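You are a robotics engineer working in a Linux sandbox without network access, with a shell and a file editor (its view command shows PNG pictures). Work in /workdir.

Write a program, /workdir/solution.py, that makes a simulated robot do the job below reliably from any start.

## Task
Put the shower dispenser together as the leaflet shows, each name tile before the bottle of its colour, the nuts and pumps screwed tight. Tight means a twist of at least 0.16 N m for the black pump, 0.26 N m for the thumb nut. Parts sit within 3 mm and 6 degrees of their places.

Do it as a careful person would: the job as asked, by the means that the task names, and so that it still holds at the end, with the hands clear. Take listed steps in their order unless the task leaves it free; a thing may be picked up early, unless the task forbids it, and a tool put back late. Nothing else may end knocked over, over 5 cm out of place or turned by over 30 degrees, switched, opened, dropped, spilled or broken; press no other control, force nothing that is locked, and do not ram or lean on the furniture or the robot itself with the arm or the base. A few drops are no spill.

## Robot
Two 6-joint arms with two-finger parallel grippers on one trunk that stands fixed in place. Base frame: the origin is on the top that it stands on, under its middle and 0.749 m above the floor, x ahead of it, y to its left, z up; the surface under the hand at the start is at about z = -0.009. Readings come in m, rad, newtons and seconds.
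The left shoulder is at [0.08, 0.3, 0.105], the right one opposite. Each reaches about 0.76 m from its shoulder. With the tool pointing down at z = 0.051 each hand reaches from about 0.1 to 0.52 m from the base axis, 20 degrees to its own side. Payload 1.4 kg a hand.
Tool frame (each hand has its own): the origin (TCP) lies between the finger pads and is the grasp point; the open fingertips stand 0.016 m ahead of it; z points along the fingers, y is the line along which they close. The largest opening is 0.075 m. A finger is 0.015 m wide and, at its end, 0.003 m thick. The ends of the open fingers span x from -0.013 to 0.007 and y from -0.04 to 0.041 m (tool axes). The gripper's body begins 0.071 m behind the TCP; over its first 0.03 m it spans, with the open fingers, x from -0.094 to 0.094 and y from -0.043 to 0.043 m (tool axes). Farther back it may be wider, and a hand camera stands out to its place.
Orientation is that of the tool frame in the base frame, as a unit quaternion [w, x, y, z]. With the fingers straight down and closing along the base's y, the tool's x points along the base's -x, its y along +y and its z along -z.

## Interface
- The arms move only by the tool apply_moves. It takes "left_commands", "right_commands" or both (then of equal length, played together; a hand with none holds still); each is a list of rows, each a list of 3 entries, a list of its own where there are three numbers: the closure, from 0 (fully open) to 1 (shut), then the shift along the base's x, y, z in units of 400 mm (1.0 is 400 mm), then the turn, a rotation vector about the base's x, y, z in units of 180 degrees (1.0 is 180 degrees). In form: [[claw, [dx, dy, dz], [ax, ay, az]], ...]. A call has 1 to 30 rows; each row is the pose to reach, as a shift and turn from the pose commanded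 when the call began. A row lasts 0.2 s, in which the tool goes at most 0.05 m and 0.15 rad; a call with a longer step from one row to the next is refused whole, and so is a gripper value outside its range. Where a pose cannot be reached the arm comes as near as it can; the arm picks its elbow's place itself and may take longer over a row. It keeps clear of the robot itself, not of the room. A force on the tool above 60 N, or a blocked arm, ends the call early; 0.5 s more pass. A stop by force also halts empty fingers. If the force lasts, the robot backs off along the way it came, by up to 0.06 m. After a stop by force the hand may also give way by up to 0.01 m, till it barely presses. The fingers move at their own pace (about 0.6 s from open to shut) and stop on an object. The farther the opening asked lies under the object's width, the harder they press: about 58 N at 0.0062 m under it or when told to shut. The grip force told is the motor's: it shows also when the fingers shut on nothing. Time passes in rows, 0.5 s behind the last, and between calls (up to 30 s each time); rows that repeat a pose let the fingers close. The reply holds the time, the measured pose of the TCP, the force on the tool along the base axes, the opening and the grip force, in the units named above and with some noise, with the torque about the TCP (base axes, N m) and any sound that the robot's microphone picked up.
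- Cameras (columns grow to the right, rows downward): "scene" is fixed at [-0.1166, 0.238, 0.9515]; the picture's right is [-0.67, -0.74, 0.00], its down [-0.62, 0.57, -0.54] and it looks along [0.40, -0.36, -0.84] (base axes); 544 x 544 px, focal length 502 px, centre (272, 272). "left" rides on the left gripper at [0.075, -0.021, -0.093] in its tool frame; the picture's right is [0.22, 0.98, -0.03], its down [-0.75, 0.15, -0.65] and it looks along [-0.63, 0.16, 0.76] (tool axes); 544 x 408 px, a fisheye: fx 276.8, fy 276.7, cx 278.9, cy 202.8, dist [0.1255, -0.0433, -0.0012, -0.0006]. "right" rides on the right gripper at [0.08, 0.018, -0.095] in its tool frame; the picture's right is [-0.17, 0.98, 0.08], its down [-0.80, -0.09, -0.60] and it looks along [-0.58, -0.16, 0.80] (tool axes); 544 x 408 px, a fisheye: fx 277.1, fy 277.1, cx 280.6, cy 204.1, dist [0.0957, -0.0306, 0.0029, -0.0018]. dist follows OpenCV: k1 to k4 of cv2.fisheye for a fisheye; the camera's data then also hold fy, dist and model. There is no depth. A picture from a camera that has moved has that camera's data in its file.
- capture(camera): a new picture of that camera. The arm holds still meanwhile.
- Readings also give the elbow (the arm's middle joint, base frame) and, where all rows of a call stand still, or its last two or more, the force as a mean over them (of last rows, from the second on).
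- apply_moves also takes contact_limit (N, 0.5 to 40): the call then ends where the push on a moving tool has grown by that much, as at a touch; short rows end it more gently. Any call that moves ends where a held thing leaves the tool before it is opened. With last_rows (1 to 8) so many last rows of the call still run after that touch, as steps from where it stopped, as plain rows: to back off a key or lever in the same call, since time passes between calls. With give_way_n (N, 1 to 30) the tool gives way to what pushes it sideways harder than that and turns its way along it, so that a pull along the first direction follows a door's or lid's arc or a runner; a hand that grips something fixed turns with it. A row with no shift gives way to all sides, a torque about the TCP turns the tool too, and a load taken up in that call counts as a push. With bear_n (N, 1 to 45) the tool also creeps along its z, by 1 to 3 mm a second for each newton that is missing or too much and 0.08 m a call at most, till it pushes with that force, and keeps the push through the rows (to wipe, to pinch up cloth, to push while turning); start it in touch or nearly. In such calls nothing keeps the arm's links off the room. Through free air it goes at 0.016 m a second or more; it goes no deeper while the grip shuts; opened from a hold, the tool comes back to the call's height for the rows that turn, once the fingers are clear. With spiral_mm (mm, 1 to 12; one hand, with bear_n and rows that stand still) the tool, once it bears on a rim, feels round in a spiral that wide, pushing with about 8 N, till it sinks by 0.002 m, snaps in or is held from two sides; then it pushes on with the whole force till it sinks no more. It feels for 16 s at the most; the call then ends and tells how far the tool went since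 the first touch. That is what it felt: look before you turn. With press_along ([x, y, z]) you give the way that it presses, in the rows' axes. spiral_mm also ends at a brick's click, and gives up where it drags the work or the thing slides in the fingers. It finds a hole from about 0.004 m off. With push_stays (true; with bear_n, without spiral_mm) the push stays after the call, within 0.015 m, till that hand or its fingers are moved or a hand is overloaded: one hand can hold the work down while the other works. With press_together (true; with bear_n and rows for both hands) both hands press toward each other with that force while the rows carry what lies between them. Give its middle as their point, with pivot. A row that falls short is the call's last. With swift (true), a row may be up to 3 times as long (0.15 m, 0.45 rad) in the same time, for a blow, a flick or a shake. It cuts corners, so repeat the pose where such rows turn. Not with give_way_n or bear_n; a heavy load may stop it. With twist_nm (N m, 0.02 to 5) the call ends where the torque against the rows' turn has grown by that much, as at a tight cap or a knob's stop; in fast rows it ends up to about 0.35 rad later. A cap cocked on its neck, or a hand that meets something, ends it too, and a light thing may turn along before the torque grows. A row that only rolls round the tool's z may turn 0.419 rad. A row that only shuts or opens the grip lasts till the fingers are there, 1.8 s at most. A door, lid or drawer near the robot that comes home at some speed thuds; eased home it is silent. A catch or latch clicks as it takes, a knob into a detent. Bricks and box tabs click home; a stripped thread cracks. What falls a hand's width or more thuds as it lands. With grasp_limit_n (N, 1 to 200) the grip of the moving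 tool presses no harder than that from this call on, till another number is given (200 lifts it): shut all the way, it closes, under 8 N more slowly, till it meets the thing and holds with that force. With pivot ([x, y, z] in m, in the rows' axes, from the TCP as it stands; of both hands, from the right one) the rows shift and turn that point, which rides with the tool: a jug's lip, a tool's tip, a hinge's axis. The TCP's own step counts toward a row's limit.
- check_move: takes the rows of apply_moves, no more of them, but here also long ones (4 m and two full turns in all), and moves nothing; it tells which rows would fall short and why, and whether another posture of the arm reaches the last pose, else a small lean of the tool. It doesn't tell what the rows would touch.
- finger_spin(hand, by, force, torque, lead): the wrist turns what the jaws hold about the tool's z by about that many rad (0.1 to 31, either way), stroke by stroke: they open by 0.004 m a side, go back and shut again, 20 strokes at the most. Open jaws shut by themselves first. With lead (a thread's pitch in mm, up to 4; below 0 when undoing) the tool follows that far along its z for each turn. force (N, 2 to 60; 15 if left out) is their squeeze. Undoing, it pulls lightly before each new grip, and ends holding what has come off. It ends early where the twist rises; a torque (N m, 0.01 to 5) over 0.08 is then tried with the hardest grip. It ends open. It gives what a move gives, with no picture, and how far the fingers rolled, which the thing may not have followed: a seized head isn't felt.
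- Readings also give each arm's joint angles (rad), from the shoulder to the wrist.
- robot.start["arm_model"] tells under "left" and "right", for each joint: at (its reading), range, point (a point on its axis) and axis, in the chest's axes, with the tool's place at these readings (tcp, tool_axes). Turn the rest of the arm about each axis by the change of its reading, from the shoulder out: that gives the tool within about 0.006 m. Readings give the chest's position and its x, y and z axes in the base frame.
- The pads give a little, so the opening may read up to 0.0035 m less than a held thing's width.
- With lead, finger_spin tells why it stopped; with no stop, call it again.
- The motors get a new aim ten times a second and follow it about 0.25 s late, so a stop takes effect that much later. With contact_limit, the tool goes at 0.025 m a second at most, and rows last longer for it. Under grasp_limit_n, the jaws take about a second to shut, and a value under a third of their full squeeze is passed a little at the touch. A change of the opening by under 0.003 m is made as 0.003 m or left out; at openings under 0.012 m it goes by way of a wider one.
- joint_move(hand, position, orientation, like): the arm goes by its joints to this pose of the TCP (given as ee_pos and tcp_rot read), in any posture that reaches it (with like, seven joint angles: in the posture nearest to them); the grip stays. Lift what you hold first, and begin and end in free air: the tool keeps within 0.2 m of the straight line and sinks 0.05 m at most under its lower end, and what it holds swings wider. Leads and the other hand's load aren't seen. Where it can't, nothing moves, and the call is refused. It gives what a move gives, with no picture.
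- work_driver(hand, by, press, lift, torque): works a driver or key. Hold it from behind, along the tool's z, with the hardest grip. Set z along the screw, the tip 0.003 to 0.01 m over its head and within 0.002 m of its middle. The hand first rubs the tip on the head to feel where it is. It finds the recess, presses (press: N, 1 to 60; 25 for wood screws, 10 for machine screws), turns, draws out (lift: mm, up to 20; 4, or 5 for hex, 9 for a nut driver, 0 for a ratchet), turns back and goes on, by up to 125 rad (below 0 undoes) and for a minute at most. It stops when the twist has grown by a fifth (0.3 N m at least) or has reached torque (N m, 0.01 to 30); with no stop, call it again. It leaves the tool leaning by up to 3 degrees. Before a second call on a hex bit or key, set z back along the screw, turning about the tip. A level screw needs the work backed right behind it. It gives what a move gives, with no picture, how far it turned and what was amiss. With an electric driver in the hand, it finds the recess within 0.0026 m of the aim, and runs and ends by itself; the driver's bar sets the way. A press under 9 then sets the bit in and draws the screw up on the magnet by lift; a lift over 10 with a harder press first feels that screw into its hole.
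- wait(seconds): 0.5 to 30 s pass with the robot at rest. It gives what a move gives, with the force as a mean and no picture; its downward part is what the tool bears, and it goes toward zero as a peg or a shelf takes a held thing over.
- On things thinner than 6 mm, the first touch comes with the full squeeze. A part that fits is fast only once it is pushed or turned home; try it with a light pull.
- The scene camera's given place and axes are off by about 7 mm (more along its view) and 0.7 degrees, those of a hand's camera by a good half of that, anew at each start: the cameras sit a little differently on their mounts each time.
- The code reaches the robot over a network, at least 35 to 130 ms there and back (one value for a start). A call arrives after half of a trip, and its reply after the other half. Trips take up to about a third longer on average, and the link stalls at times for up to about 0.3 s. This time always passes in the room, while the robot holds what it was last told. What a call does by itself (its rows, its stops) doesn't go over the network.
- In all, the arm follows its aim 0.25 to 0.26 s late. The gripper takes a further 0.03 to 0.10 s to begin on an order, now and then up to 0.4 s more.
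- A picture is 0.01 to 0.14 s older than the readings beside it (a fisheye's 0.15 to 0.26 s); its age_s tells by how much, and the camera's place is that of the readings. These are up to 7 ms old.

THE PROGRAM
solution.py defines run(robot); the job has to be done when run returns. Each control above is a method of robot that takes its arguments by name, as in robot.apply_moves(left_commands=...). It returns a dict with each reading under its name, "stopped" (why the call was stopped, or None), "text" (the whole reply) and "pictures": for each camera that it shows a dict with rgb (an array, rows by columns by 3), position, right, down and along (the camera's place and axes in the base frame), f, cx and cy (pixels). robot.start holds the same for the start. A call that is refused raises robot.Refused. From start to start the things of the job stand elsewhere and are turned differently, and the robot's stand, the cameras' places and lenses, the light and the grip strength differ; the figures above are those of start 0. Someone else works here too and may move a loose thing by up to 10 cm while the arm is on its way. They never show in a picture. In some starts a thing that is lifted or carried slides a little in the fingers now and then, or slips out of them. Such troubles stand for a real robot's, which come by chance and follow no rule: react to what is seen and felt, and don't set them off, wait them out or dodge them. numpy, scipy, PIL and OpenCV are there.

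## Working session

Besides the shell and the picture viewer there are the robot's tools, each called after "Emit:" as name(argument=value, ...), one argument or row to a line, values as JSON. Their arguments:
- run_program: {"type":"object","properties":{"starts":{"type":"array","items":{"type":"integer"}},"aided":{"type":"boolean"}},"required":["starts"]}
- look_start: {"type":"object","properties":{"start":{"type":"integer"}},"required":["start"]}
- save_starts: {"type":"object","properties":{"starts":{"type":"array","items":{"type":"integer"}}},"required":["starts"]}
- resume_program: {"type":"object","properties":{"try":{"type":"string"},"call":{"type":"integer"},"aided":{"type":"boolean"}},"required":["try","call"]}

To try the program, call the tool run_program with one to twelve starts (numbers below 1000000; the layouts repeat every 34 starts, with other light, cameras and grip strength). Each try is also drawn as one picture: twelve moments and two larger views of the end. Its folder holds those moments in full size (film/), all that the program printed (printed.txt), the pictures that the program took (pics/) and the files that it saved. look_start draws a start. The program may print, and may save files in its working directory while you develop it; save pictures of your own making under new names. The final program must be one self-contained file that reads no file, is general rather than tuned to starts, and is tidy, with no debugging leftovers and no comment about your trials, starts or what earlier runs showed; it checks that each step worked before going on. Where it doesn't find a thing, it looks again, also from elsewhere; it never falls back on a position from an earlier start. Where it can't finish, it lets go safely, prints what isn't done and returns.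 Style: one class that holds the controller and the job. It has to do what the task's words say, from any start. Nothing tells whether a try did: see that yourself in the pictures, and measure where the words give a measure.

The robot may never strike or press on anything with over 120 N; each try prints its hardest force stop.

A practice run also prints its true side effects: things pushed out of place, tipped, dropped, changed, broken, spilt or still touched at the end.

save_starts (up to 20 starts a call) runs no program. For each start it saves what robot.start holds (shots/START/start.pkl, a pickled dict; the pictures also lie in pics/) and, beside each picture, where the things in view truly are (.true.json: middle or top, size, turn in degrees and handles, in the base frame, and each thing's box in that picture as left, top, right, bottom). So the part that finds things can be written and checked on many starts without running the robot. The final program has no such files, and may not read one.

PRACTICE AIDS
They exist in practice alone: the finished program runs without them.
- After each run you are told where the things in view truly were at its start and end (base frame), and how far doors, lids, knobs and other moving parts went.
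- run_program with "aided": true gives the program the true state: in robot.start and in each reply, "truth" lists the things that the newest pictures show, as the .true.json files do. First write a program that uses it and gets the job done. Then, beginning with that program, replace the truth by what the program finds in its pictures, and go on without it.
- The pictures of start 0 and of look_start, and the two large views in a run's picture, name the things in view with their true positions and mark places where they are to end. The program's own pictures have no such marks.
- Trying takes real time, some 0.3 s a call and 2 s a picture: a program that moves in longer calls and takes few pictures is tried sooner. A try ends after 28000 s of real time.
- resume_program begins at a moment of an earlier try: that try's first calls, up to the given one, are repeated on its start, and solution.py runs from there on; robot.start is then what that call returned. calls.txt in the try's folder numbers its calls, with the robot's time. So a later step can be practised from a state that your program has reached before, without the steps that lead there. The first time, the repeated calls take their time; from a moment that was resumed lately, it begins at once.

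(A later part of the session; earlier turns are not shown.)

```bash
cd /workdir && cat src/30_vision.py src/35_calibration.py src/40_finding.py
```

```text
# ---------------------------------------------------------------- pictures

def make_view(picture):
    """A picture with its lens and its camera's pose as the robot reads it."""
    pose = shift(*picture["position"])
    left, _, right = np.linalg.svd(np.c_[picture["right"], picture["down"], picture["along"]])
    pose[:3, :3] = left @ right
    return Record(rgb=cv2.GaussianBlur(np.asarray(picture["rgb"], np.uint8), (0, 0), 0.6), pose=pose,
                  focal=np.array([picture["f"], picture["fy"]]),
                  centre=np.array([picture["cx"], picture["cy"]]), bend=np.r_[picture["dist"][::-1], 1])


def project(view, points):
    local = (points - view.pose[:3, 3]) @ view.pose[:3, :3]
    aside = length(local[..., :2]) + 1e-12
    angle = np.arctan2(aside, local[..., 2])
    radius = angle * np.polyval(view.bend, np.minimum(angle ** 2, 2))
    return local[..., :2] * (radius / aside)[..., None] * view.focal + view.centre


def sample(image, pixels, mode=cv2.INTER_LINEAR):
    """The image at an array of pixel positions; zero outside it."""
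    if not pixels.size:
        return np.zeros(pixels.shape[:-1] + image.shape[2:], image.dtype)
    values = cv2.remap(image, pixels.astype(np.float32).reshape(len(pixels), -1, 2), None, mode)
    return values.reshape(pixels.shape[:-1] + image.shape[2:])


def free_mask(view):
    """Non-zero where the picture shows neither the hand nor its own border."""
    mask = np.zeros(view.rgb.shape[:2], np.uint8)
    mask[3:-3, 3:-3] = 1
    rows, columns = np.indices(mask.shape)
    mask[np.hypot(columns - view.centre[0], rows - view.centre[1]) > 1.1 * view.focal[0]] = 0
    tool, opening = view.pose @ invert(view.arm.camera), view.opening
    sections = ((0.016, -0.006, 0.003), (-0.012, -0.03, 0.008), (-0.06, -0.075, 0.028), (-0.08, -0.075, 0.028))
    hulls = [[(x, sign * (opening / 2 + y), z) for z, back, thick in pair for x in (back, 0.0055) for y in (0, thick)]
             for sign in (1, -1) for pair in zip(sections, sections[1:])]
    hulls.append(list(itertools.product((-0.1, 0.005), (-0.06, 0, 0.06), (-0.06, -0.2))))
    for hull in hulls:
        outline = cv2.convexHull(project(view, apply(tool, np.array(hull))).round().astype(np.int32))
        cv2.fillConvexPoly(mask, outline, 0)
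    return cv2.erode(mask, np.ones((5, 5), np.uint8))


def in_sight(view, points, blockers=()):
    """Which points the view shows, given things that may hide them."""
    seen, blockers = sample(view.free, project(view, points), cv2.INTER_NEAREST) > 0, [*blockers, *view.blockers]
    if seen.any() and blockers:
        eye, middle = view.pose[:3, 3], points[seen].mean(0)
        centres = np.array([centre_of(thing) for thing in blockers]) - eye
        along = np.clip(centres @ unit(middle - eye), 0, length(middle - eye))
        aside = length(centres - along[:, None] * unit(middle - eye)) - length(points[seen] - middle).max()
        for thing, distance in zip(blockers, aside):
            if distance < thing.shape.radius:
                seen[seen] = ~hidden_by(thing.shape, thing.pose, eye, points[seen], 0.001)
    return seen


def outline(view, shape, pose, blockers=()):
    """The shape's visible edge points, their outward normals in the picture and their contrasts."""
    eye = (view.pose[:3, 3] - pose[:3, 3]) @ pose[:3, :3]
    points, tangent, face, beyond, rounding, contrast = np.split(shape.edges, [3, 6, 9, 12, 13], 1)
    toward = unit(eye - points)
    outward = np.cross(tangent, toward)
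    crease = (dot(beyond, toward) > 0) & (dot(beyond, face) < 0.5)
    seen = (dot(face, toward) >= 0) & (length(outward) > 0.3) & ~(crease & (rounding[:, 0] > 0))
    seen &= ~(crease & ((dot(beyond, toward) > dot(face, toward)) | contrast.any(1)))
    outward = unit(outward)
    local = points + rounding * outward
    world = apply(pose, local)
    seen[seen] = in_sight(view, world[seen], blockers)
    seen[seen] = ~hidden_by(shape, pose, view.pose[:3, 3], world[seen], -0.0018)
    pixels = project(view, world[seen])
    along = unit(project(view, apply(pose, local[seen] + 1e-4 * tangent[seen])) - pixels)
    return Record(view=view, points=local[seen], pixels=pixels, along=along,
                  normals=along[:, ::-1] * [-1, 1], contrast=contrast[seen], index=np.flatnonzero(seen))


def edge_strength(trace, offsets):
    """For each edge point, how much the picture looks like that edge at offsets along its normal."""
    steps = np.r_[offsets[0] - 1, offsets[0] - 0.5, offsets, offsets[-1] + 0.5, offsets[-1] + 1]
    pixels = trace.pixels[:, None] + steps[:, None] * trace.normals[:, None]
    lanes = np.array([sample(trace.view.rgb, pixels + k * trace.along[:, None]) for k in (-1.5, 0, 1.5)], np.float32)
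    lanes /= lanes.mean((0, 2), keepdims=True) + 20
    profile = lanes.mean(0)
    across = profile[:, :-4] - profile[:, 4:]
    lengthwise = length(lanes[0] - lanes[2])[:, 2:-2] / 1.5
    strength = np.where(trace.contrast.any(1)[:, None], dot(across, trace.contrast[:, None]), length(across))
    free = sample(trace.view.free, pixels[:, 2:-2], cv2.INTER_NEAREST)
    return np.maximum(strength - lengthwise, 0) * free


def edge_candidates(trace, reach, keep=3):
    """Offsets (px) and weights of the best few edges near each edge point."""
    offsets = np.arange(-np.ceil(reach), np.ceil(reach) + 0.1, 0.5)
    strength = edge_strength(trace, offsets)
    before, at, after = strength[:, :-2], strength[:, 1:-1], strength[:, 2:]
    peaks = np.where((at > before) & (at >= after) & (np.minimum(before, after) > 0), at, 0)
    places = offsets[1:-1] + 0.25 * (after - before) / np.maximum(2 * at - before - after, 1e-6) * (peaks > 0)
    best = np.argsort(-peaks, 1)[:, :keep]
    peaks = np.take_along_axis(peaks, best, 1)
    weights = peaks ** 2 / (peaks ** 2 + 0.06 ** 2) * np.sqrt(peaks / (peaks[:, :1] + 1e-9))
    return np.take_along_axis(places, best, 1), weights


def agreement(trace):
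    """For each edge point, from 0 to 1, how well an edge in the picture bears it out."""
    places, weights = edge_candidates(trace, 3)
    return (weights * np.exp(-(places / 1.3) ** 2)).max(1)


def fit_outline(views, shape, pose, spread, reaches, blockers=(), growth=0.0):
    """Move the shape until its outline lies on edges of the pictures.

    spread (6 x n) spans the likely steps from the given pose, and growth is the likely
    change in size; reaches (m) says how far to look for edges in each round. Gives the
    pose, the factor in size, the number of edge points in sight and the share found.
    """
    spread = np.block([[spread, np.zeros((6, 1))], [np.zeros(spread.shape[1]), growth]])
    moved = np.zeros(spread.shape[1])
    start, pieces = pose, [(shape.solids, shape.edges)]
    for reach in reaches:
        traces = [t for t in (outline(v, shape, pose, blockers) for v in views) if len(t.points) > 3]
        if not traces:
            break
        for trace in traces:
            world = apply(pose, trace.points)
            span = max(2.0, reach * trace.view.focal[0] / length(world - trace.view.pose[:3, 3]).mean())
            trace.places, trace.weights = edge_candidates(trace, span)
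            slope = dot(project(trace.view, world + 1e-4 * np.eye(3)[:, None]) - trace.pixels, trace.normals).T / 1e-4
            lever = world - pose[:3, 3]
            trace.slope = np.c_[slope, np.cross(lever, slope), dot(lever, slope)] @ spread
            trace.span = np.full((len(world), 1), span)
        slope, places, weights, span = (np.vstack([getattr(t, name) for t in traces])
                                        for name in ("slope", "places", "weights", "span"))
        step = np.zeros_like(moved)
        for share in (0.7, 0.5, 0.35, 0.25, 0.25):
            width = np.maximum(share * span, 0.7)
            pull = weights * np.exp(-0.5 * ((places - (slope @ step)[:, None]) / width) ** 2)
            pull /= (pull.sum(1, keepdims=True) + 0.3) * width ** 2
            step = np.linalg.solve(slope.T @ (slope * pull.sum(1)[:, None]) + np.eye(len(step)),
                                   slope.T @ dot(pull, places) - moved)
        moved += step
        pose, shape = nudge(start, spread[:6] @ moved), make_shape(pieces, 1 + spread[6] @ moved)
    found = np.concatenate([agreement(outline(v, shape, pose, blockers)) for v in views] + [[]])
    return Record(pose=pose, factor=1 + spread[6] @ moved, count=len(found), share=found.sum() / (len(found) + 5))
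# ---------------------------------------------------------------- calibration

CELL = 0.002
MAP_X, MAP_Y = np.arange(-0.2, 0.8, CELL), np.arange(-0.92, 0.92, CELL)


def map_pixels(view, height):
    """Where each cell of the table map, raised to the given height, lies in the picture."""
    x, y = np.meshgrid(MAP_X[::4] + 1.5 * CELL, MAP_Y[::4] + 1.5 * CELL, indexing="ij")
    points = np.stack([x, y, np.full_like(x, height)], -1)
    ray = view.pose[:3, 3] - points
    layers = np.dstack([project(view, points), length(ray) / ray[..., 2]]).astype(np.float32)
    layers = cv2.resize(layers, (len(MAP_Y), len(MAP_X)))
    pixels = np.ascontiguousarray(layers[..., :2])
    return pixels, sample(view.free, pixels, cv2.INTER_NEAREST) * (layers[..., 2] < 2.2)


def table_pattern(view):
    """The faint pattern of the table as seen from above, and where a whole patch of it shows."""
    pixels, seen = map_pixels(view, 0)
    grey = sample(np.log(cv2.cvtColor(view.rgb, cv2.COLOR_RGB2GRAY).astype(np.float32) + 8), pixels)
    detail = cv2.GaussianBlur(grey, (0, 0), 0.7) - cv2.GaussianBlur(grey, (0, 0), 3)
    usable = cv2.erode(seen * (np.abs(detail) < 0.11), np.ones((27, 27), np.uint8))
    return np.clip(128 + 1000 * detail, 0, 255).astype(np.uint8), usable[::12, ::12].copy()


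def patch_offset(patch, window):
    """How far from the window's middle the patch fits, or None if that isn't clear."""
    scores = cv2.matchTemplate(window, patch, cv2.TM_CCOEFF_NORMED)
    _, best, _, (column, row) = cv2.minMaxLoc(scores)
    near = scores[row - 1:row + 2, column - 1:column + 2]
    if best < 0.7 or near.shape != (3, 3):
        return None
    mixed = (near[0, 2] + near[2, 0] - near[0, 0] - near[2, 2]) / 4
    sharpness = np.array([[3 * best - near[:, 1].sum(), mixed], [mixed, 3 * best - near[1].sum()]])
    if np.linalg.eigvalsh(sharpness)[0] < 0.04:
        return None
    fine = np.linalg.solve(sharpness, [near[2, 1] - near[0, 1], near[1, 2] - near[1, 0]]) / 2
    return fine + [row, column] - len(scores) // 2


def match_table(views, reach):
    """Rows of two view numbers and the rays by which both see one spot of the table."""
    patterns, usable = zip(*(table_pattern(view) for view in views))
    usable = np.array(usable)
    eyes = np.array([view.pose[:3, 3] for view in views])
    matches = []
    for i, j in np.argwhere(usable[:, 4:-4, 4:-4].sum(0) > 1) + 4:
        spot = np.array([MAP_X[12 * i], MAP_Y[12 * j], 0])
        first, *others = sorted(np.flatnonzero(usable[:, i, j]), key=lambda n: length(eyes[n] - spot))
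        patch, window = (np.s_[12 * i - r:12 * i + r + 1, 12 * j - r:12 * j + r + 1] for r in (12, 12 + reach))
        for other in others:
            offset = patch_offset(patterns[first][patch], patterns[other][window])
            if offset is not None:
                matches.append(np.r_[first, other, unit(spot - eyes[first]) @ views[first].pose[:3, :3],
                                     unit(spot + np.r_[CELL * offset, 0] - eyes[other]) @ views[other].pose[:3, :3]])
    return np.array(matches).reshape(-1, 8)


def match_equations(poses, matches, tolerance):
    """Normal equations of the matches for a shift and turn of each camera."""
    first, second = matches[:, :2].T.astype(int)
    ray, seen = (np.einsum("nij,nj->ni", poses[n, :3, :3], r)
                 for n, r in ((first, matches[:, 2:5]), (second, matches[:, 5:])))
    ray /= ray[:, 2:]
    lever = -ray * poses[first, 2, 3:]
    baseline = poses[first, :3, 3] - poses[second, :3, 3]
    aside = unit(np.cross(seen, baseline))
    axes = np.stack([aside, np.cross(seen, aside)], 1)
    expected = unit(baseline + lever)[:, None]
    miss = dot(axes, expected)
    by_spot = (axes - miss[..., None] * expected) / length(baseline + lever)[:, None, None]
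    by_eye = by_spot - dot(by_spot, ray[:, None])[..., None] * Z
    rows = np.concatenate([by_eye, np.cross(lever[:, None], by_eye), -by_spot, np.cross(axes, seen[:, None]),
                           miss[..., None]], -1)
    rows *= (1 / tolerance / (2 + np.cumsum(miss ** 2, 1) / tolerance ** 2))[..., None]
    size = 6 * len(poses) + 1
    index = np.c_[6 * first[:, None] + np.arange(6), 6 * second[:, None] + np.arange(6), np.full(len(first), size - 1)]
    normal = np.bincount((index[:, :, None] * size + index[:, None]).ravel(),
                         (rows.swapaxes(1, 2) @ rows).ravel(), size ** 2).reshape(size, size)
    return normal[:-1, :-1], normal[:-1, -1]


def set_trim(arm, trim):
    arm.trim = trim
    arm.base = nudge(arm.stated_base, trim[BASE_TRIMS])
    arm.camera = nudge(arm.stated_camera, trim[CAMERA_TRIMS])


def read_joints(reply, name, side):
    swing, shoulder, _, elbow, pitch, yaw, roll = reply[name + "_joint angles"]
    return np.array([-side * swing, shoulder, elbow, pitch, side * (np.pi / 2 - yaw), -side * roll])


def make_arm(start, name, side):
    base = shift(0.06, 0.3 * side, 0.105)
    reading = read_joints(start, name, side)
    arm = Record(name=name, side=side, stated_base=base, reading=reading, command=reading, heading=0.0, closure=0.0,
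                 stated_camera=invert(tool_pose(base, reading)) @ make_view(start["pictures"][name]).pose,
                 dead_band=DEAD_BAND, trail=[], part=None, grasp=None, width=0.0)
    set_trim(arm, TRIM_MEAN)
    return arm


def calibrate(arms, views, reaches):
    """Set the arms' trims and the views' poses so that all views agree on the table's pattern."""
    count = 6 * len(views)
    mean = np.r_[np.zeros(count), TRIM_MEAN, TRIM_MEAN]
    spread = np.r_[np.full(count, 0.07 * DEG), TRIM_SPREAD, TRIM_SPREAD]
    trims = dict(zip((arm.name for arm in arms), np.arange(count, len(mean)).reshape(2, -1)))
    state = np.r_[mean[:count], arms[0].trim, arms[1].trim]
    for reach in reaches:
        matches = match_table(views, reach)
        for tolerance in np.geomspace(0.002 * reach, 0.001 + 0.0001 * reach, 6 + reach // 5):
            effect = np.zeros((count, len(state)))
            for arm in arms:
                set_trim(arm, state[trims[arm.name]])
            for n, view in enumerate(views):
                arm, own = view.arm, np.s_[6 * n:6 * n + 6]
                q = view.reading + view.terms @ arm.trim[JOINT_TRIMS] + state[own]
                tool = tool_pose(arm.base, q)
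                view.pose = tool @ arm.camera
                by_base = np.eye(6)
                by_base[:3, 3:] = np.cross(view.pose[:3, 3] - arm.base[:3, 3], np.eye(3))
                effect[own, own] = jacobian(arm.base, q, view.pose[:3, 3])
                effect[own, trims[arm.name]] = np.c_[effect[own, own] @ view.terms,
                                                     np.kron(np.eye(2), tool[:3, :3]), by_base]
            normal, slope = match_equations(np.array([view.pose for view in views]), matches, tolerance)
            state = state - np.linalg.solve(effect.T @ normal @ effect + np.diag(spread ** -2),
                                            effect.T @ slope + (state - mean) / spread ** 2)
        for view in views:
            view.free = free_mask(view)
    return len(matches)
# ---------------------------------------------------------------- finding things

def flat(across, turning, up=0.0005, tipping=0.0):
    """Spread of a pose for fit_outline."""
    return np.diag([across, across, up, tipping, tipping, turning])


def paint(mask, points, value):
    """Fill the points' hull in a mask of the table map."""
    cells = (points[:, 1::-1] - [MAP_Y[0], MAP_X[0]]) / CELL
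    cv2.fillConvexPoly(mask, cv2.convexHull(cells.astype(np.int32)), value)


def bare_area(table, things):
    """A mask of the map: the table less what stands on it."""
    area = np.full((len(MAP_X), len(MAP_Y)), table is None, np.uint8)
    if table:
        paint(area, corners_of(table)[0], 1)
    for corners in itertools.chain(*map(corners_of, things)):
        if corners[:, 2].min() < 0.02 and corners[:, 2].max() > 0.0135:
            paint(area, corners, 0)
    return cv2.erode(area, np.ones((5, 5), np.uint8))


def mosaic_slopes(views, height, blockers):
    """Colour gradients along x and y of all views laid over each other at the given height."""
    total = np.zeros((len(MAP_X), len(MAP_Y), 3), np.float32)
    count = np.zeros(total.shape[:2], np.float32)
    solids = [corners for thing in blockers for corners in corners_of(thing) if corners[:, 2].max() > height + 0.02]
    for view in views:
        pixels, seen = map_pixels(view, height)
        eye = view.pose[:3, 3]
        for corners in solids:
            drop = np.clip(eye[2] - corners[:, 2:], 0.05, eye[2] - height)
            paint(seen, eye + (corners - eye) * (eye[2] - height) / drop, 0)
        detail = np.log(view.rgb + np.float32(15))
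        detail -= cv2.blur(detail, (31, 31))
        cv2.accumulate(sample(detail, pixels), total, seen)
        count += seen
    total /= count[..., None] + 1
    return [cv2.Sobel(total, -1, dx, 1 - dx, scale=0.25) for dx in (0, 1)]


def plan_view(shape, rest):
    """Height of the resting shape's main outline from above, and its points, directions and contrasts."""
    above = Record(pose=shift(0.01, 0.02, 20) @ turn("x", np.pi), focal=1, centre=1, bend=[1], free=np.ones((3, 3)),
                   blockers=[])
    trace = outline(above, shape, rest)
    points = apply(rest, trace.points)
    level = np.abs(points[:, 2] - points[:, 2:]) < 0.009
    chosen = np.flatnonzero(level[level.sum(1).argmax()])
    chosen = chosen[np.linspace(0, len(chosen) - 1, min(len(chosen), 60)).astype(int)]
    directions = np.arctan2(-trace.normals[chosen, 1], trace.normals[chosen, 0])
    return points[chosen, 2].mean(), points[chosen], directions, trace.contrast[chosen]


def likely_poses(views, shape, rest, yaws, area, blockers, count):
    """The poses on the table, within the area (a mask of the map), that fit the pictures best."""
    height, points, directions, contrasts = plan_view(shape, rest)
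    along_x, along_y = mosaic_slopes(views, height, blockers)
    rows, columns = np.nonzero(area)
    top, bottom, left, right = rows.min(), rows.max() + 1, columns.min(), columns.max() + 1
    pad = int(length(points).max() / CELL) + 2

    @functools.cache
    def response(sector, contrast):
        cosine, sine = math.cos(sector * np.pi / 8), math.sin(sector * np.pi / 8)
        across, along = cosine * along_x + sine * along_y, cosine * along_y - sine * along_x
        if any(contrast):
            across, along = (cv2.transform(slope, -np.array([contrast])) for slope in (across, along))
        else:
            across, along = (np.sqrt(cv2.transform(slope ** 2, np.ones((1, 3)))) for slope in (across, along))
        strength = cv2.dilate(np.maximum(across - np.abs(along), 0), None) ** 2
        return np.pad((255 * strength / (strength + 0.07 ** 2)).astype(np.uint8), pad)

    best = np.zeros((bottom - top, right - left), np.float32)
    best_yaw = np.zeros_like(best)
    sides = (directions * 2 / np.pi).round().astype(int) % 4
    for yaw in np.arange(*yaws, 2.5 / pad):
        cells = (apply(turn("z", yaw), points)[:, :2] / CELL).round().astype(int) + pad
        sectors = ((directions + yaw) * 8 / np.pi).round() % np.where(contrasts.any(1), 16, 8)
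        sums = [np.full(best.shape, 1 + 40 * n, np.uint16) for n in np.bincount(sides)]
        for (i, j), side, sector, contrast in zip(cells, sides, sectors, contrasts):
            sums[side] += response(sector, tuple(contrast))[top + i:bottom + i, left + j:right + j]
        score = np.prod(sums, 0, np.float32)
        best_yaw[score > best] = yaw
        np.maximum(best, score, out=best)
    best *= area[top:bottom, left:right]
    poses = []
    for _ in range(count):
        j, i = cv2.minMaxLoc(best)[3]
        poses.append(shift(MAP_X[top + i], MAP_Y[left + j]) @ turn("z", float(best_yaw[i, j])) @ rest)
        cv2.circle(best, (j, i), 10, 0, -1)
    return poses


def best_views(views, thing, blockers, count=7):
    """The views that show most of the thing from nearby."""
    points = apply(thing.pose, thing.shape.edges[::9, :3])
    worth = [in_sight(v, points, blockers).mean() / length(v.pose[:3, 3] - centre_of(thing)) for v in views]
    return [views[n] for n in np.argsort(worth)[::-1][:count] if worth[n]]


def fit_leaflet(views, table, blockers):
    """The best fit of the leaflet, which stands in the far half of the table."""
    guesses = [make_thing("leaflet", table.pose @ shift(x, y, 0.007) @ turn("x", LEAFLET_SLOPE))
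               for x, y in zip(*grid(np.linspace(-0.18, 0.18, 7), (0.1, 0.15, 0.2, 0.25)))]
    return max((fit_outline(best_views(views, guess, blockers), guess.shape, guess.pose, flat(0.04, 0.15, 0.002, 0.005),
                            (0.06, 0.04, 0.03, 0.02, 0.01, 0.006), blockers, 0.05) for guess in guesses),
               key=lambda fit: fit.share)


def best_roll(views, thing, blockers):
    """The thing's pose, turned about its own axis to where it fits the views best."""
    poses = thing.pose @ turn("z", np.arange(0, 360, 12) * DEG)
    return max(poses, key=lambda pose: sum((agreement(outline(v, thing.shape, pose, blockers)) - 0.25).sum()
                                           for v in views))


def redness_at(views, points, blockers):
    """A number that is high for orange, near zero for cream and low for teal."""
    seen = np.vstack([sample(v.rgb, project(v, points))[in_sight(v, points, blockers)] for v in views]) + 3.0
    return np.median(np.log(seen[:, 0] / seen[:, 1])) if len(seen) else 0.0


def redness_of(views, thing, blockers):
    points = thing.shape.centre + np.array([(-0.4, 0, 0.2), (0, 0, 0.25), (0.4, 0, 0.2)]) * thing.shape.high
    return redness_at(views, apply(thing.pose, points), blockers)


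def colour_order(views, leaflet, blockers):
    """For teal, cream and orange, the place (0 to 2 from the left) that step 2 of the leaflet gives it."""
    spots = apply(leaflet.pose, LEAFLET_BOTTLES * leaflet.shape.high)
    return np.argsort([redness_at(views, spot[None], blockers) for spot in spots])
```

```bash
cd /workdir && cat src/45_grips.py src/50_motion.py src/55_paths.py src/65_planning.py
```

```text
# ---------------------------------------------------------------- grips
# turns: the ways round its axis (deg) in which the part is the same to the fingers.
# holds: the height of the point held, the part's width there, how far out on the fingers it lies, and its cost.
# leans: of the tool against the part's axis (deg), the best one first; above zero the camera is on top.
# back: how far the open hand stands off. lever: how far from its axis the part has to fit.
# mouths: where it may stick on the way down: the height over its seat, the level on the part that sticks, its play.

LIFT = 0.025
GRIPS = {
    "bottle": Record(turns=range(0, 360, 90),
                     holds=((0.09, 0.0475, 0, 0), (0.07, 0.0475, 0, 0), (0.05, 0.0475, 0, 0.5)),
                     leans=(0, -85, -70, -55, -40, -30, -20, -10, 15, 30, 45, 60, 80),
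                     back=0.055, weight=2.0, lever=0.024, mouths=((0.02, 0, 0.0012),)),
    "bar": Record(turns=(0, 180), holds=((0.006, 0.038, 0.008, 0), (0.006, 0.038, 0.0115, 2)),
                  leans=(0, -40, -30, -20, -10, 10, 20, 30, 40),
                  back=0.035, weight=1.5, lever=0.09, mouths=((0.026, 0, 0.0015), (0.016, 0, 0.0011))),
    "nut": Record(turns=range(0, 360, 15), holds=((0.0105, 0.026, 0.008, 0), (0.0125, 0.026, 0.008, 0.5)),
                  leans=(0, -50, -40, -30, -20, -10, 10, 20, 35, 50),
                  back=0.035, weight=0.3, lever=0.004, mouths=((0.0034, 0, 0.001),)),
    "pump": Record(turns=range(0, 360, 12),
                   holds=((0.011, 0.031, 0.007, 0), (0.014, 0.031, 0.01, 0.7), (0.04, 0.02, 0.009, 8),
                          (-0.03, 0.0044, 0.008, 4), (-0.07, 0.0044, 0.008, 5)),
                   leans=(-60, -130, -115, -100, -84, -72, -48, -36, 36, 48, 60, 72, 84, 100, 115, 130),
                   back=0.04, weight=0.2, lever=0.004, mouths=((0.095, TUBE_Z, 0.004), (0.01, 0, 0.0012))),
    "tile": Record(turns=(90, 270),
                   holds=((0.026, 0.046, 0.007, 0), (0.03, 0.046, 0.009, 0.5), (0.027, 0.046, 0.0138, 2)),
                   leans=(-35, -85, -75, -60, -45, -25, -15, 0, 15, 35, 45, 55, 70, 85),
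                   back=0.035, weight=0.1, lever=0.03, mouths=((0.012, 0, 0.0009),)),
}


def grips_of(part, scale):
    """The ways (hold and lean x turn) to hold the part: the tool's poses in its frame, the widths and the costs."""
    spec, solids = GRIPS[part.kind], part.shape.solids
    ways = np.array([(*hold, lean * DEG) for hold in spec.holds for lean in spec.leans]) * [scale, scale, 1, 1, 1]
    height, width, out, cost, lean = ways.T[..., None]
    poses = shift(z=height) @ turn("z", np.array(spec.turns) * DEG) @ turn("y", np.pi + lean) @ shift(0.002, 0, -out)
    out_of_sight = 60 * np.maximum(-height * np.sin(lean) - 0.025, 0)
    costs = np.tile(cost + out_of_sight + (np.abs(lean) - np.abs(lean[0])) ** 2, len(spec.turns))
    for row, tools, (level, size, *_) in zip(costs, poses, ways):
        untouched = solids[(solids[:, 0] != 0) | (np.abs(solids[:, 2] - level) > solids[:, 5] + 1e-6)]
        for bodies, opening, margin in ((solids, size + SPARE, 0.003), (untouched, size, 0.0048 * scale)):
            balls = carry(tools, hand_balls(0, opening)).reshape(-1, 4)
            free = distance_to(bodies, balls[:, :3]) - balls[:, 3]
            row[free.reshape(len(row), -1).min(1) < margin] = np.inf
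    return poses, np.broadcast_to(width, costs.shape), costs


def rise_of(part, scale):
    """How far over its seat the part is lined up."""
    return GRIPS[part.kind].mouths[0][0] * scale + 0.011
# ---------------------------------------------------------------- the job

# How much more twist is given than is asked for.
TWIST_MARGIN = 1.25
PARKED = np.array([0, -0.45, 1.15, 1.33, 0, 0])
# Postures (shoulder to roll) that keep the hand high and near its base, and the swings to look from.
SURVEY = (((-0.1, 1.3, 1.45, -0.8, 1.9), (-1.4, -0.7, 0, 0.7, 1.4)), ((-0.5, 1.9, 1.45, -1.2, 1.7), (1.2, 0, -1.2)),
          ((-0.3, 1.45, 1.45, 0, 0), (-0.8, 0, 0.8)), ((-0.5, 1.9, 1.45, 1.2, -1.7), (1.2, 0, -1.2)),
          ((-0.1, 1.3, 1.45, 0.8, -1.9), (-1.4, -0.7, 0, 0.7, 1.4)))


class DispenserAssembly:
    """Controls both arms and does the job. A step that doesn't work raises RuntimeError."""

    def __init__(self, robot):
        self.robot = robot
        self.random = np.random.default_rng(0)
        self.arms = [make_arm(robot.start, "left", 1), make_arm(robot.start, "right", -1)]
        self.things = []
        self.stand = self.table = self.order = self.reply = self.move = None
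        self.scale = 1.0
        self.read(robot.start)

    # ------------------------------------------------------------ moving

    def read(self, reply):
        """Take in the readings and work out where the hands truly are."""
        self.reply = reply
        for arm in self.arms:
            reading = read_joints(reply, arm.name, arm.side)
            arm.heading = np.clip(arm.heading + (reading[0] - arm.reading[0]) / TRIM_MEAN[10], -1, 1)
            arm.reading = reading
            arm.q = reading + self.error(arm, reading)
            arm.tool = tool_pose(arm.base, arm.q)
            arm.opening = reply[arm.name + "_gripper_width"]
            if arm.part:
                arm.part.pose = arm.tool @ invert(arm.grasp)

    def error(self, arm, q):
        return error_terms(q, arm.heading) @ arm.trim[JOINT_TRIMS]

    def sag(self, arm, q):
        """How far the joints give under the part that the hand holds."""
        weight = GRIPS[arm.part.kind].weight if arm.part else 0.0
        return -weight * jacobian(arm.base, q, tool_pose(arm.base, q)[:3, 3])[2] / STIFFNESS

    def send(self, arm, aims, **options):
        """Command these true joint angles, one row for each; says whether a limit on the twist ended the move."""
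        if not (self.room(arm, np.array(aims)) > -0.15).all():
            raise RuntimeError("a pose is out of reach")
        commands = np.clip([q - self.error(arm, q) - self.sag(arm, q) for q in aims], JOINT_LOW, JOINT_HIGH)
        commands = subdivide([arm.command, *commands], 0.048)
        for first in range(0, len(commands), 30):
            origin, batch = tool_pose(arm.stated_base, arm.command), commands[first:first + 30]
            steps = [gap(origin, pose) for pose in tool_pose(arm.stated_base, batch)]
            rows = [[arm.closure, (step[:3] / 0.4).tolist(), (step[3:] / np.pi).tolist()] for step in steps]
            self.read(self.robot.apply_moves(**{arm.name + "_commands": rows}, **options))
            arm.command, stop = batch[-1], self.reply["stopped"] or ""
            if stop or "out of reach" in self.reply["text"]:
                self.hold_still(arm)
                if "torque" not in stop and (stop or length(arm.reading - commands[-1]) > 0.08):
                    raise RuntimeError(stop or "the %s arm falls short" % arm.name)
                return bool(stop)
        return False

    def hold_still(self, arm):
        """Make the measured pose the commanded one, which is unknown after a move that has ended early."""
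        arm.command = arm.reading
        with contextlib.suppress(self.robot.Refused):
            self.read(self.robot.joint_move(hand=arm.name, position=self.reply[arm.name + "_ee_pos"],
                                            orientation=self.reply[arm.name + "_tcp_rot"],
                                            like=self.reply[arm.name + "_joint angles"]))

    def follow(self, arm, aims):
        """Move through these joint angles, each joint's command leading by its friction."""
        leading = aims + 0.85 * lead_for(arm, np.tanh(np.diff([arm.q, *aims], axis=0) * len(aims) / 0.004))
        self.send(arm, [*leading, leading[-1], leading[-1], aims[-1]])

    def glide(self, arm, goal, step=0.008):
        """Move the tool in a straight line, by step (m) in each row."""
        self.follow(arm, joint_angles(arm.base, between(arm.tool, goal, step)))

    def settle(self, arm, goal, tolerance=0.001, point=0 * Z, lever=0.03):
        """Coax a few joints at a time through their friction until this point of the tool is where it should be.

        Turns count as at the given lever; what the shoulder alone can make good counts little.
        """
        goal = goal @ shift(*point)
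        effect = jacobian(arm.base, arm.q, goal[:3, 3])
        weights = np.diag([1, 1, 0.25, 0.02, 0.02, lever])
        weights[:2, 2] = -effect[:2, 1] / effect[2, 1]
        choices = weights @ effect * JOINT_SETS[:, None]
        for _ in range(9):
            miss = weights @ gap(arm.tool @ shift(*point), goal)
            if np.abs(miss).max() < tolerance:
                return
            steps = np.linalg.pinv(choices) @ miss * JOINT_SETS
            left = np.c_[dot(choices, steps[:, None]) - miss, length(choices * (JERK + 0.1 * np.abs(steps[:, None])))]
            step, start = steps[length(left).argmin()], arm.q
            step = step / max(1, length(step) / 0.08)
            push = step + np.clip(0.2 * step, -0.003, 0.003) + lead_for(arm, np.sign(step))
            self.send(arm, [start + push] * 3 + [start + step])
            lack = np.clip((start + step - arm.q) * np.sign(step), -0.007, 0.007) * [step < 0, step > 0]
            arm.dead_band = np.clip(arm.dead_band + 0.25 * lack, 0.6 * DEAD_BAND, 1.4 * DEAD_BAND)

    def dip(self, arm, depth):
        """Lower or raise the hand by the shoulder alone, which keeps its aim."""
        angle = -depth / jacobian(arm.base, arm.q, arm.tool[:3, 3])[2, 1]
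        self.follow(arm, arm.q + np.outer(np.linspace(0, angle, 5)[1:], np.eye(6)[1]))

    def open_to(self, arm, opening, force=200):
        arm.closure = float(np.clip(1 - opening / FULL_OPENING, 0, 1))
        for _ in range(4):
            self.send(arm, [arm.q] * 2, grasp_limit_n=force)
            if abs(arm.opening - opening) < 0.003 or self.reply[arm.name + "_finger_force"] > min(0.8 * force, 25):
                return
    # ------------------------------------------------------------ keeping clear

    def other(self, arm):
        return self.arms[arm is self.arms[0]]

    def besides(self, *excepted):
        return [thing for thing in self.things if not any(thing is other for other in excepted)]

    def room(self, arm, q):
        """How far the joints are from their limits; negative where they can't take these angles."""
        points, axes, _ = linkage(shift(), q)
        outreach = dot(points[..., 4, :], np.cross(axes[..., 1, :], Z))
        q = q - arm.trim[:6]
        room = np.minimum(np.minimum(q - JOINT_LOW, JOINT_HIGH - q).min(-1) - 0.03, 4 * (outreach - 0.06))
        return np.nan_to_num(room, nan=-1.0)

    def balls(self, arm, q, opening=None):
        """Balls that fill the hand (as it is, or empty with this opening) and the arm, for each row of joint angles."""
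        points, axes, tool = linkage(arm.base, q)
        local = hand_balls(arm.side, opening or arm.opening)
        if arm.part and not opening:
            edges = arm.part.shape.edges[::7]
            local = np.r_[local, np.c_[apply(invert(arm.grasp), edges[:, :3]), edges[:, 12]]]
        return carry(tool, local), link_balls(points, axes)

    def clearances(self, arm, q, things, opening=None):
        """For each row of joint angles, the distances (up to 0.04) to each thing, to both arms and to the table.

        With an opening, this looks ahead to an empty hand that works while the other arm is parked.
        """
        hand, links = self.balls(arm, q, opening)
        balls = np.concatenate([hand, links[:, 2:]], 1)
        posture = PARKED if opening else self.other(arm).q
        others = np.concatenate(self.balls(self.other(arm), posture[None]), 1)[0] + [0, 0, 0, 0.015]
        other = make_thing("robot", shift(), pieces=[cluster(np.r_[others[:-30:5], others[-30:]])])
        columns = [clearance(balls, thing) for thing in [*things, other]]
        spacing = length(hand[:, ::-2, None, :3] - links[:, None, :4, :3]) - hand[:, ::-2, 3:] - links[:, None, :4, 3]
        columns += [spacing.min((1, 2)) - 0.015, (balls[..., 2] - balls[..., 3]).min(1)]
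        return np.minimum(np.stack(columns, 1), 0.04)

    def route(self, arm, goal):
        """A clear joint path to the goal: the shortest in a random road map, whose roads are tested as needed."""
        if not self.room(arm, goal) > -0.03:
            raise RuntimeError("a pose is out of reach")
        ends, things = np.array([arm.q, goal]), self.besides(arm.part)
        tightest = self.clearances(arm, ends, things) - 0.002
        least_room = min(0, self.room(arm, ends).min()) - 0.001

        def clear(q):
            away = length(tool_pose(arm.base, q)[:, None, :3, 3] - tool_pose(arm.base, ends)[:, :3, 3])
            margin = np.minimum((tightest + 6 * berth * away[..., None]).min(1), berth)
            return (self.clearances(arm, q, things) > margin).all(1) & (self.room(arm, q) > least_room)

        for count, berth in ((0, 0.02), (150, 0.02), (400, 0.02), (400, 0.01), (900, 0.005)):
            nodes = self.random.dirichlet([0.4] * 3, count) @ [*ends, PARKED]
            nodes += self.random.normal(size=(count, 6)) * self.random.uniform(0.03, 0.2 + count / 1500, (count, 1))
            nodes = np.vstack([nodes, *arm.trail[:count]])
            nodes = np.r_[ends, nodes[clear(nodes)]]
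            roads = length((nodes[:, None] - nodes) * [1, 1, 0.8, 0.6, 0.5, 0.3]) + 0.05
            path = shortest_way(roads ** (1 + count / 1000), lambda pair: clear(subdivide(nodes[pair], 0.008)).all())
            if path:
                arm.trail = [*nodes[path], *arm.trail[:20]]
                return nodes[path]
        raise RuntimeError("there is no clear way for the %s arm" % arm.name)

    def travel(self, arm, goal):
        """Go to these joint angles by a clear way, slowly where it is tight."""
        if not self.other(arm).part and goal is not PARKED:
            self.park(self.other(arm))
        path, aims = self.route(arm, goal), []
        for leg in zip(path, path[1:]):
            steps = subdivide(leg, 0.004)
            free = self.clearances(arm, steps, self.besides(arm.part)).min(1)
            rows = np.cumsum(0.004 / np.clip(1.1 * np.minimum(free, 0.008 * np.arange(len(free), 0, -1)), 0.008, 1))
            aims.extend(steps[np.flatnonzero(np.diff(np.floor(rows), append=-1))])
        self.follow(arm, np.array(aims))

    def parked(self, arm):
        return np.abs(arm.q - PARKED).max() < 0.1

    def park(self, arm):
        if not self.parked(arm):
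            self.travel(arm, PARKED)
    # ------------------------------------------------------------ planning

    def access(self, arm, part, tools, widths, rise):
        """What it costs to take or leave the part with the tool in these poses; infinite where it can't be done."""
        back, things, cost = GRIPS[part.kind].back, self.besides(part), np.full(tools.shape[:-2], np.inf)
        for width in np.unique(widths):
            chosen = (widths == width) & (np.abs(tools[..., 2, 1]) < 0.7) & (tools[..., 2, 2] < 0)
            chosen[chosen] = self.room(arm, joint_angles(arm.base, tools[chosen])) > 0
            poses = tools[chosen]
            stages = [poses @ shift(z=-back * n / 2) for n in range(3)] + [shift(z=rise / n) @ poses for n in (1, 2)]
            q = joint_angles(arm.base, np.array(stages))
            room = self.room(arm, q).min(0)
            value = np.where(room > 0.01, 0.05 / room + 8 * poses[:, 2, 1] ** 2, np.inf)
            for angles in q:
                left = np.isfinite(value)
                free = self.clearances(arm, angles[left], things, width + SPARE)
                tightest = np.maximum(free[:, :-1].min(1), 1e-4)
                value[left] += np.where(free.min(1) > 0.0005, 0.003 / tightest, np.inf)
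            cost[chosen] = value
        return cost

    def plan_stroke(self, part):
        """The grip from which a seated part can be turned farthest, and how far that is."""
        grips, widths, liking = grips_of(part, self.scale)
        costs = np.array([self.access(arm, part, part.pose @ grips, widths, 0) for arm in self.arms])
        costs += self.whim(part, costs.shape)
        onward = np.array([np.roll(costs, n, -1) for n in range(costs.shape[-1] // 2 + 1)])
        angles = np.linspace(0, np.pi, len(onward))[1:]
        costs = np.maximum.accumulate(onward)[1:] + liking + 8 / angles[:, None, None, None]
        steps, arm, way, around = np.unravel_index(costs.argmin(), costs.shape)
        return Record(cost=costs.min(), part=part, arm=self.arms[arm], grip=grips[way, around], width=widths[way, 0],
                      angle=angles[steps])

    def free_spots(self, part, lying):
        """Poses on the bare table in which the part, found in the pose lying, may be put down for a while."""
        x, y, yaw = self.random.uniform((0.1, -0.5, 0), (0.5, 0.5, 2 * np.pi), (600, 3)).T
        rests = rests_of(part.kind, self.scale)
        poses = shift(x, y * np.abs(2 * y)) @ turn("z", yaw) @ rests[-1 if part.kind in ("bar", "tile") else 0]
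        if part.kind == "pump":
            poses = poses @ turn("z", -np.arctan2(lying[2, 1], lying[2, 0]))
        points = part.shape.edges[::7, :3]
        balls = carry(poses, np.c_[points, np.full(len(points), 0.02)])
        inside = np.abs(apply(invert(self.table.pose), poses[:, :3, 3])[:, :2]) < np.array(TABLE_SIZE) / 2 - 0.1
        return poses[np.all([clearance(balls, thing) > 0 for thing in self.besides(part)], 0) & inside.all(1)][:90]

    def plan(self, part, seat):
        """The best next move for a part: to its seat, or to a spot from which it can be taken better."""
        grips, widths, liking = grips_of(part, self.scale)
        take, fit = (np.array([self.access(arm, part, pose @ grips, widths, rise) for arm in self.arms])
                     for pose, rise in ((part.pose, LIFT), (self.stand.pose @ seat, rise_of(part, self.scale))))
        mouth = (self.stand.pose @ seat @ shift(z=GRIPS[part.kind].mouths[-1][0] + 0.004))[:3, 3]
        eyes = (self.stand.pose @ seat @ grips @ self.arms[0].camera)[..., :3, 3].reshape(-1, 3)
        for thing in self.fitted("bottle"):
            fit += hidden_by(thing.shape, thing.pose, mouth, eyes, 0).reshape(liking.shape)
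        leave = np.broadcast_to(fit.min(-1, keepdims=True), fit.shape)[None]
        take, places = take + liking + self.whim(part, take.shape), [None]
        if (take + leave).min() > 6 and np.isfinite(take).any():
            spots = self.free_spots(part, part.pose)
            places.extend(spots)
            useful = (liking < liking.min() + 0.3) | (take.min(0) < take.min() + 2) | (liking.size < 200)
            visit = np.full((len(spots), *take.shape), np.inf)
            for n, arm in enumerate(self.arms):
                visit[:, n, useful] = self.access(arm, part, spots[:, None] @ grips[useful], widths[useful], LIFT)
            for _ in range(2):
                onward = (visit + liking + leave.min(0)).min((1, 2, 3), keepdims=True)
                leave = np.r_[leave[:1], visit + onward + 2]
        costs = take + leave
        place, arm, way, around = np.unravel_index(costs.argmin(), costs.shape)
        return Record(cost=costs.min(), part=part, arm=self.arms[arm], grip=grips[way, around], width=widths[way, 0],
                      spot=places[place], seat=seat @ grips[way, fit[arm, way].argmin()] @ invert(grips[way, around]))

    def whim(self, part, shape):
        """Random costs for each arm and way, so that what has failed is tried differently."""
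        return min(2 * part.failures, 6) * self.random.random(shape[:2] + (1,))
```

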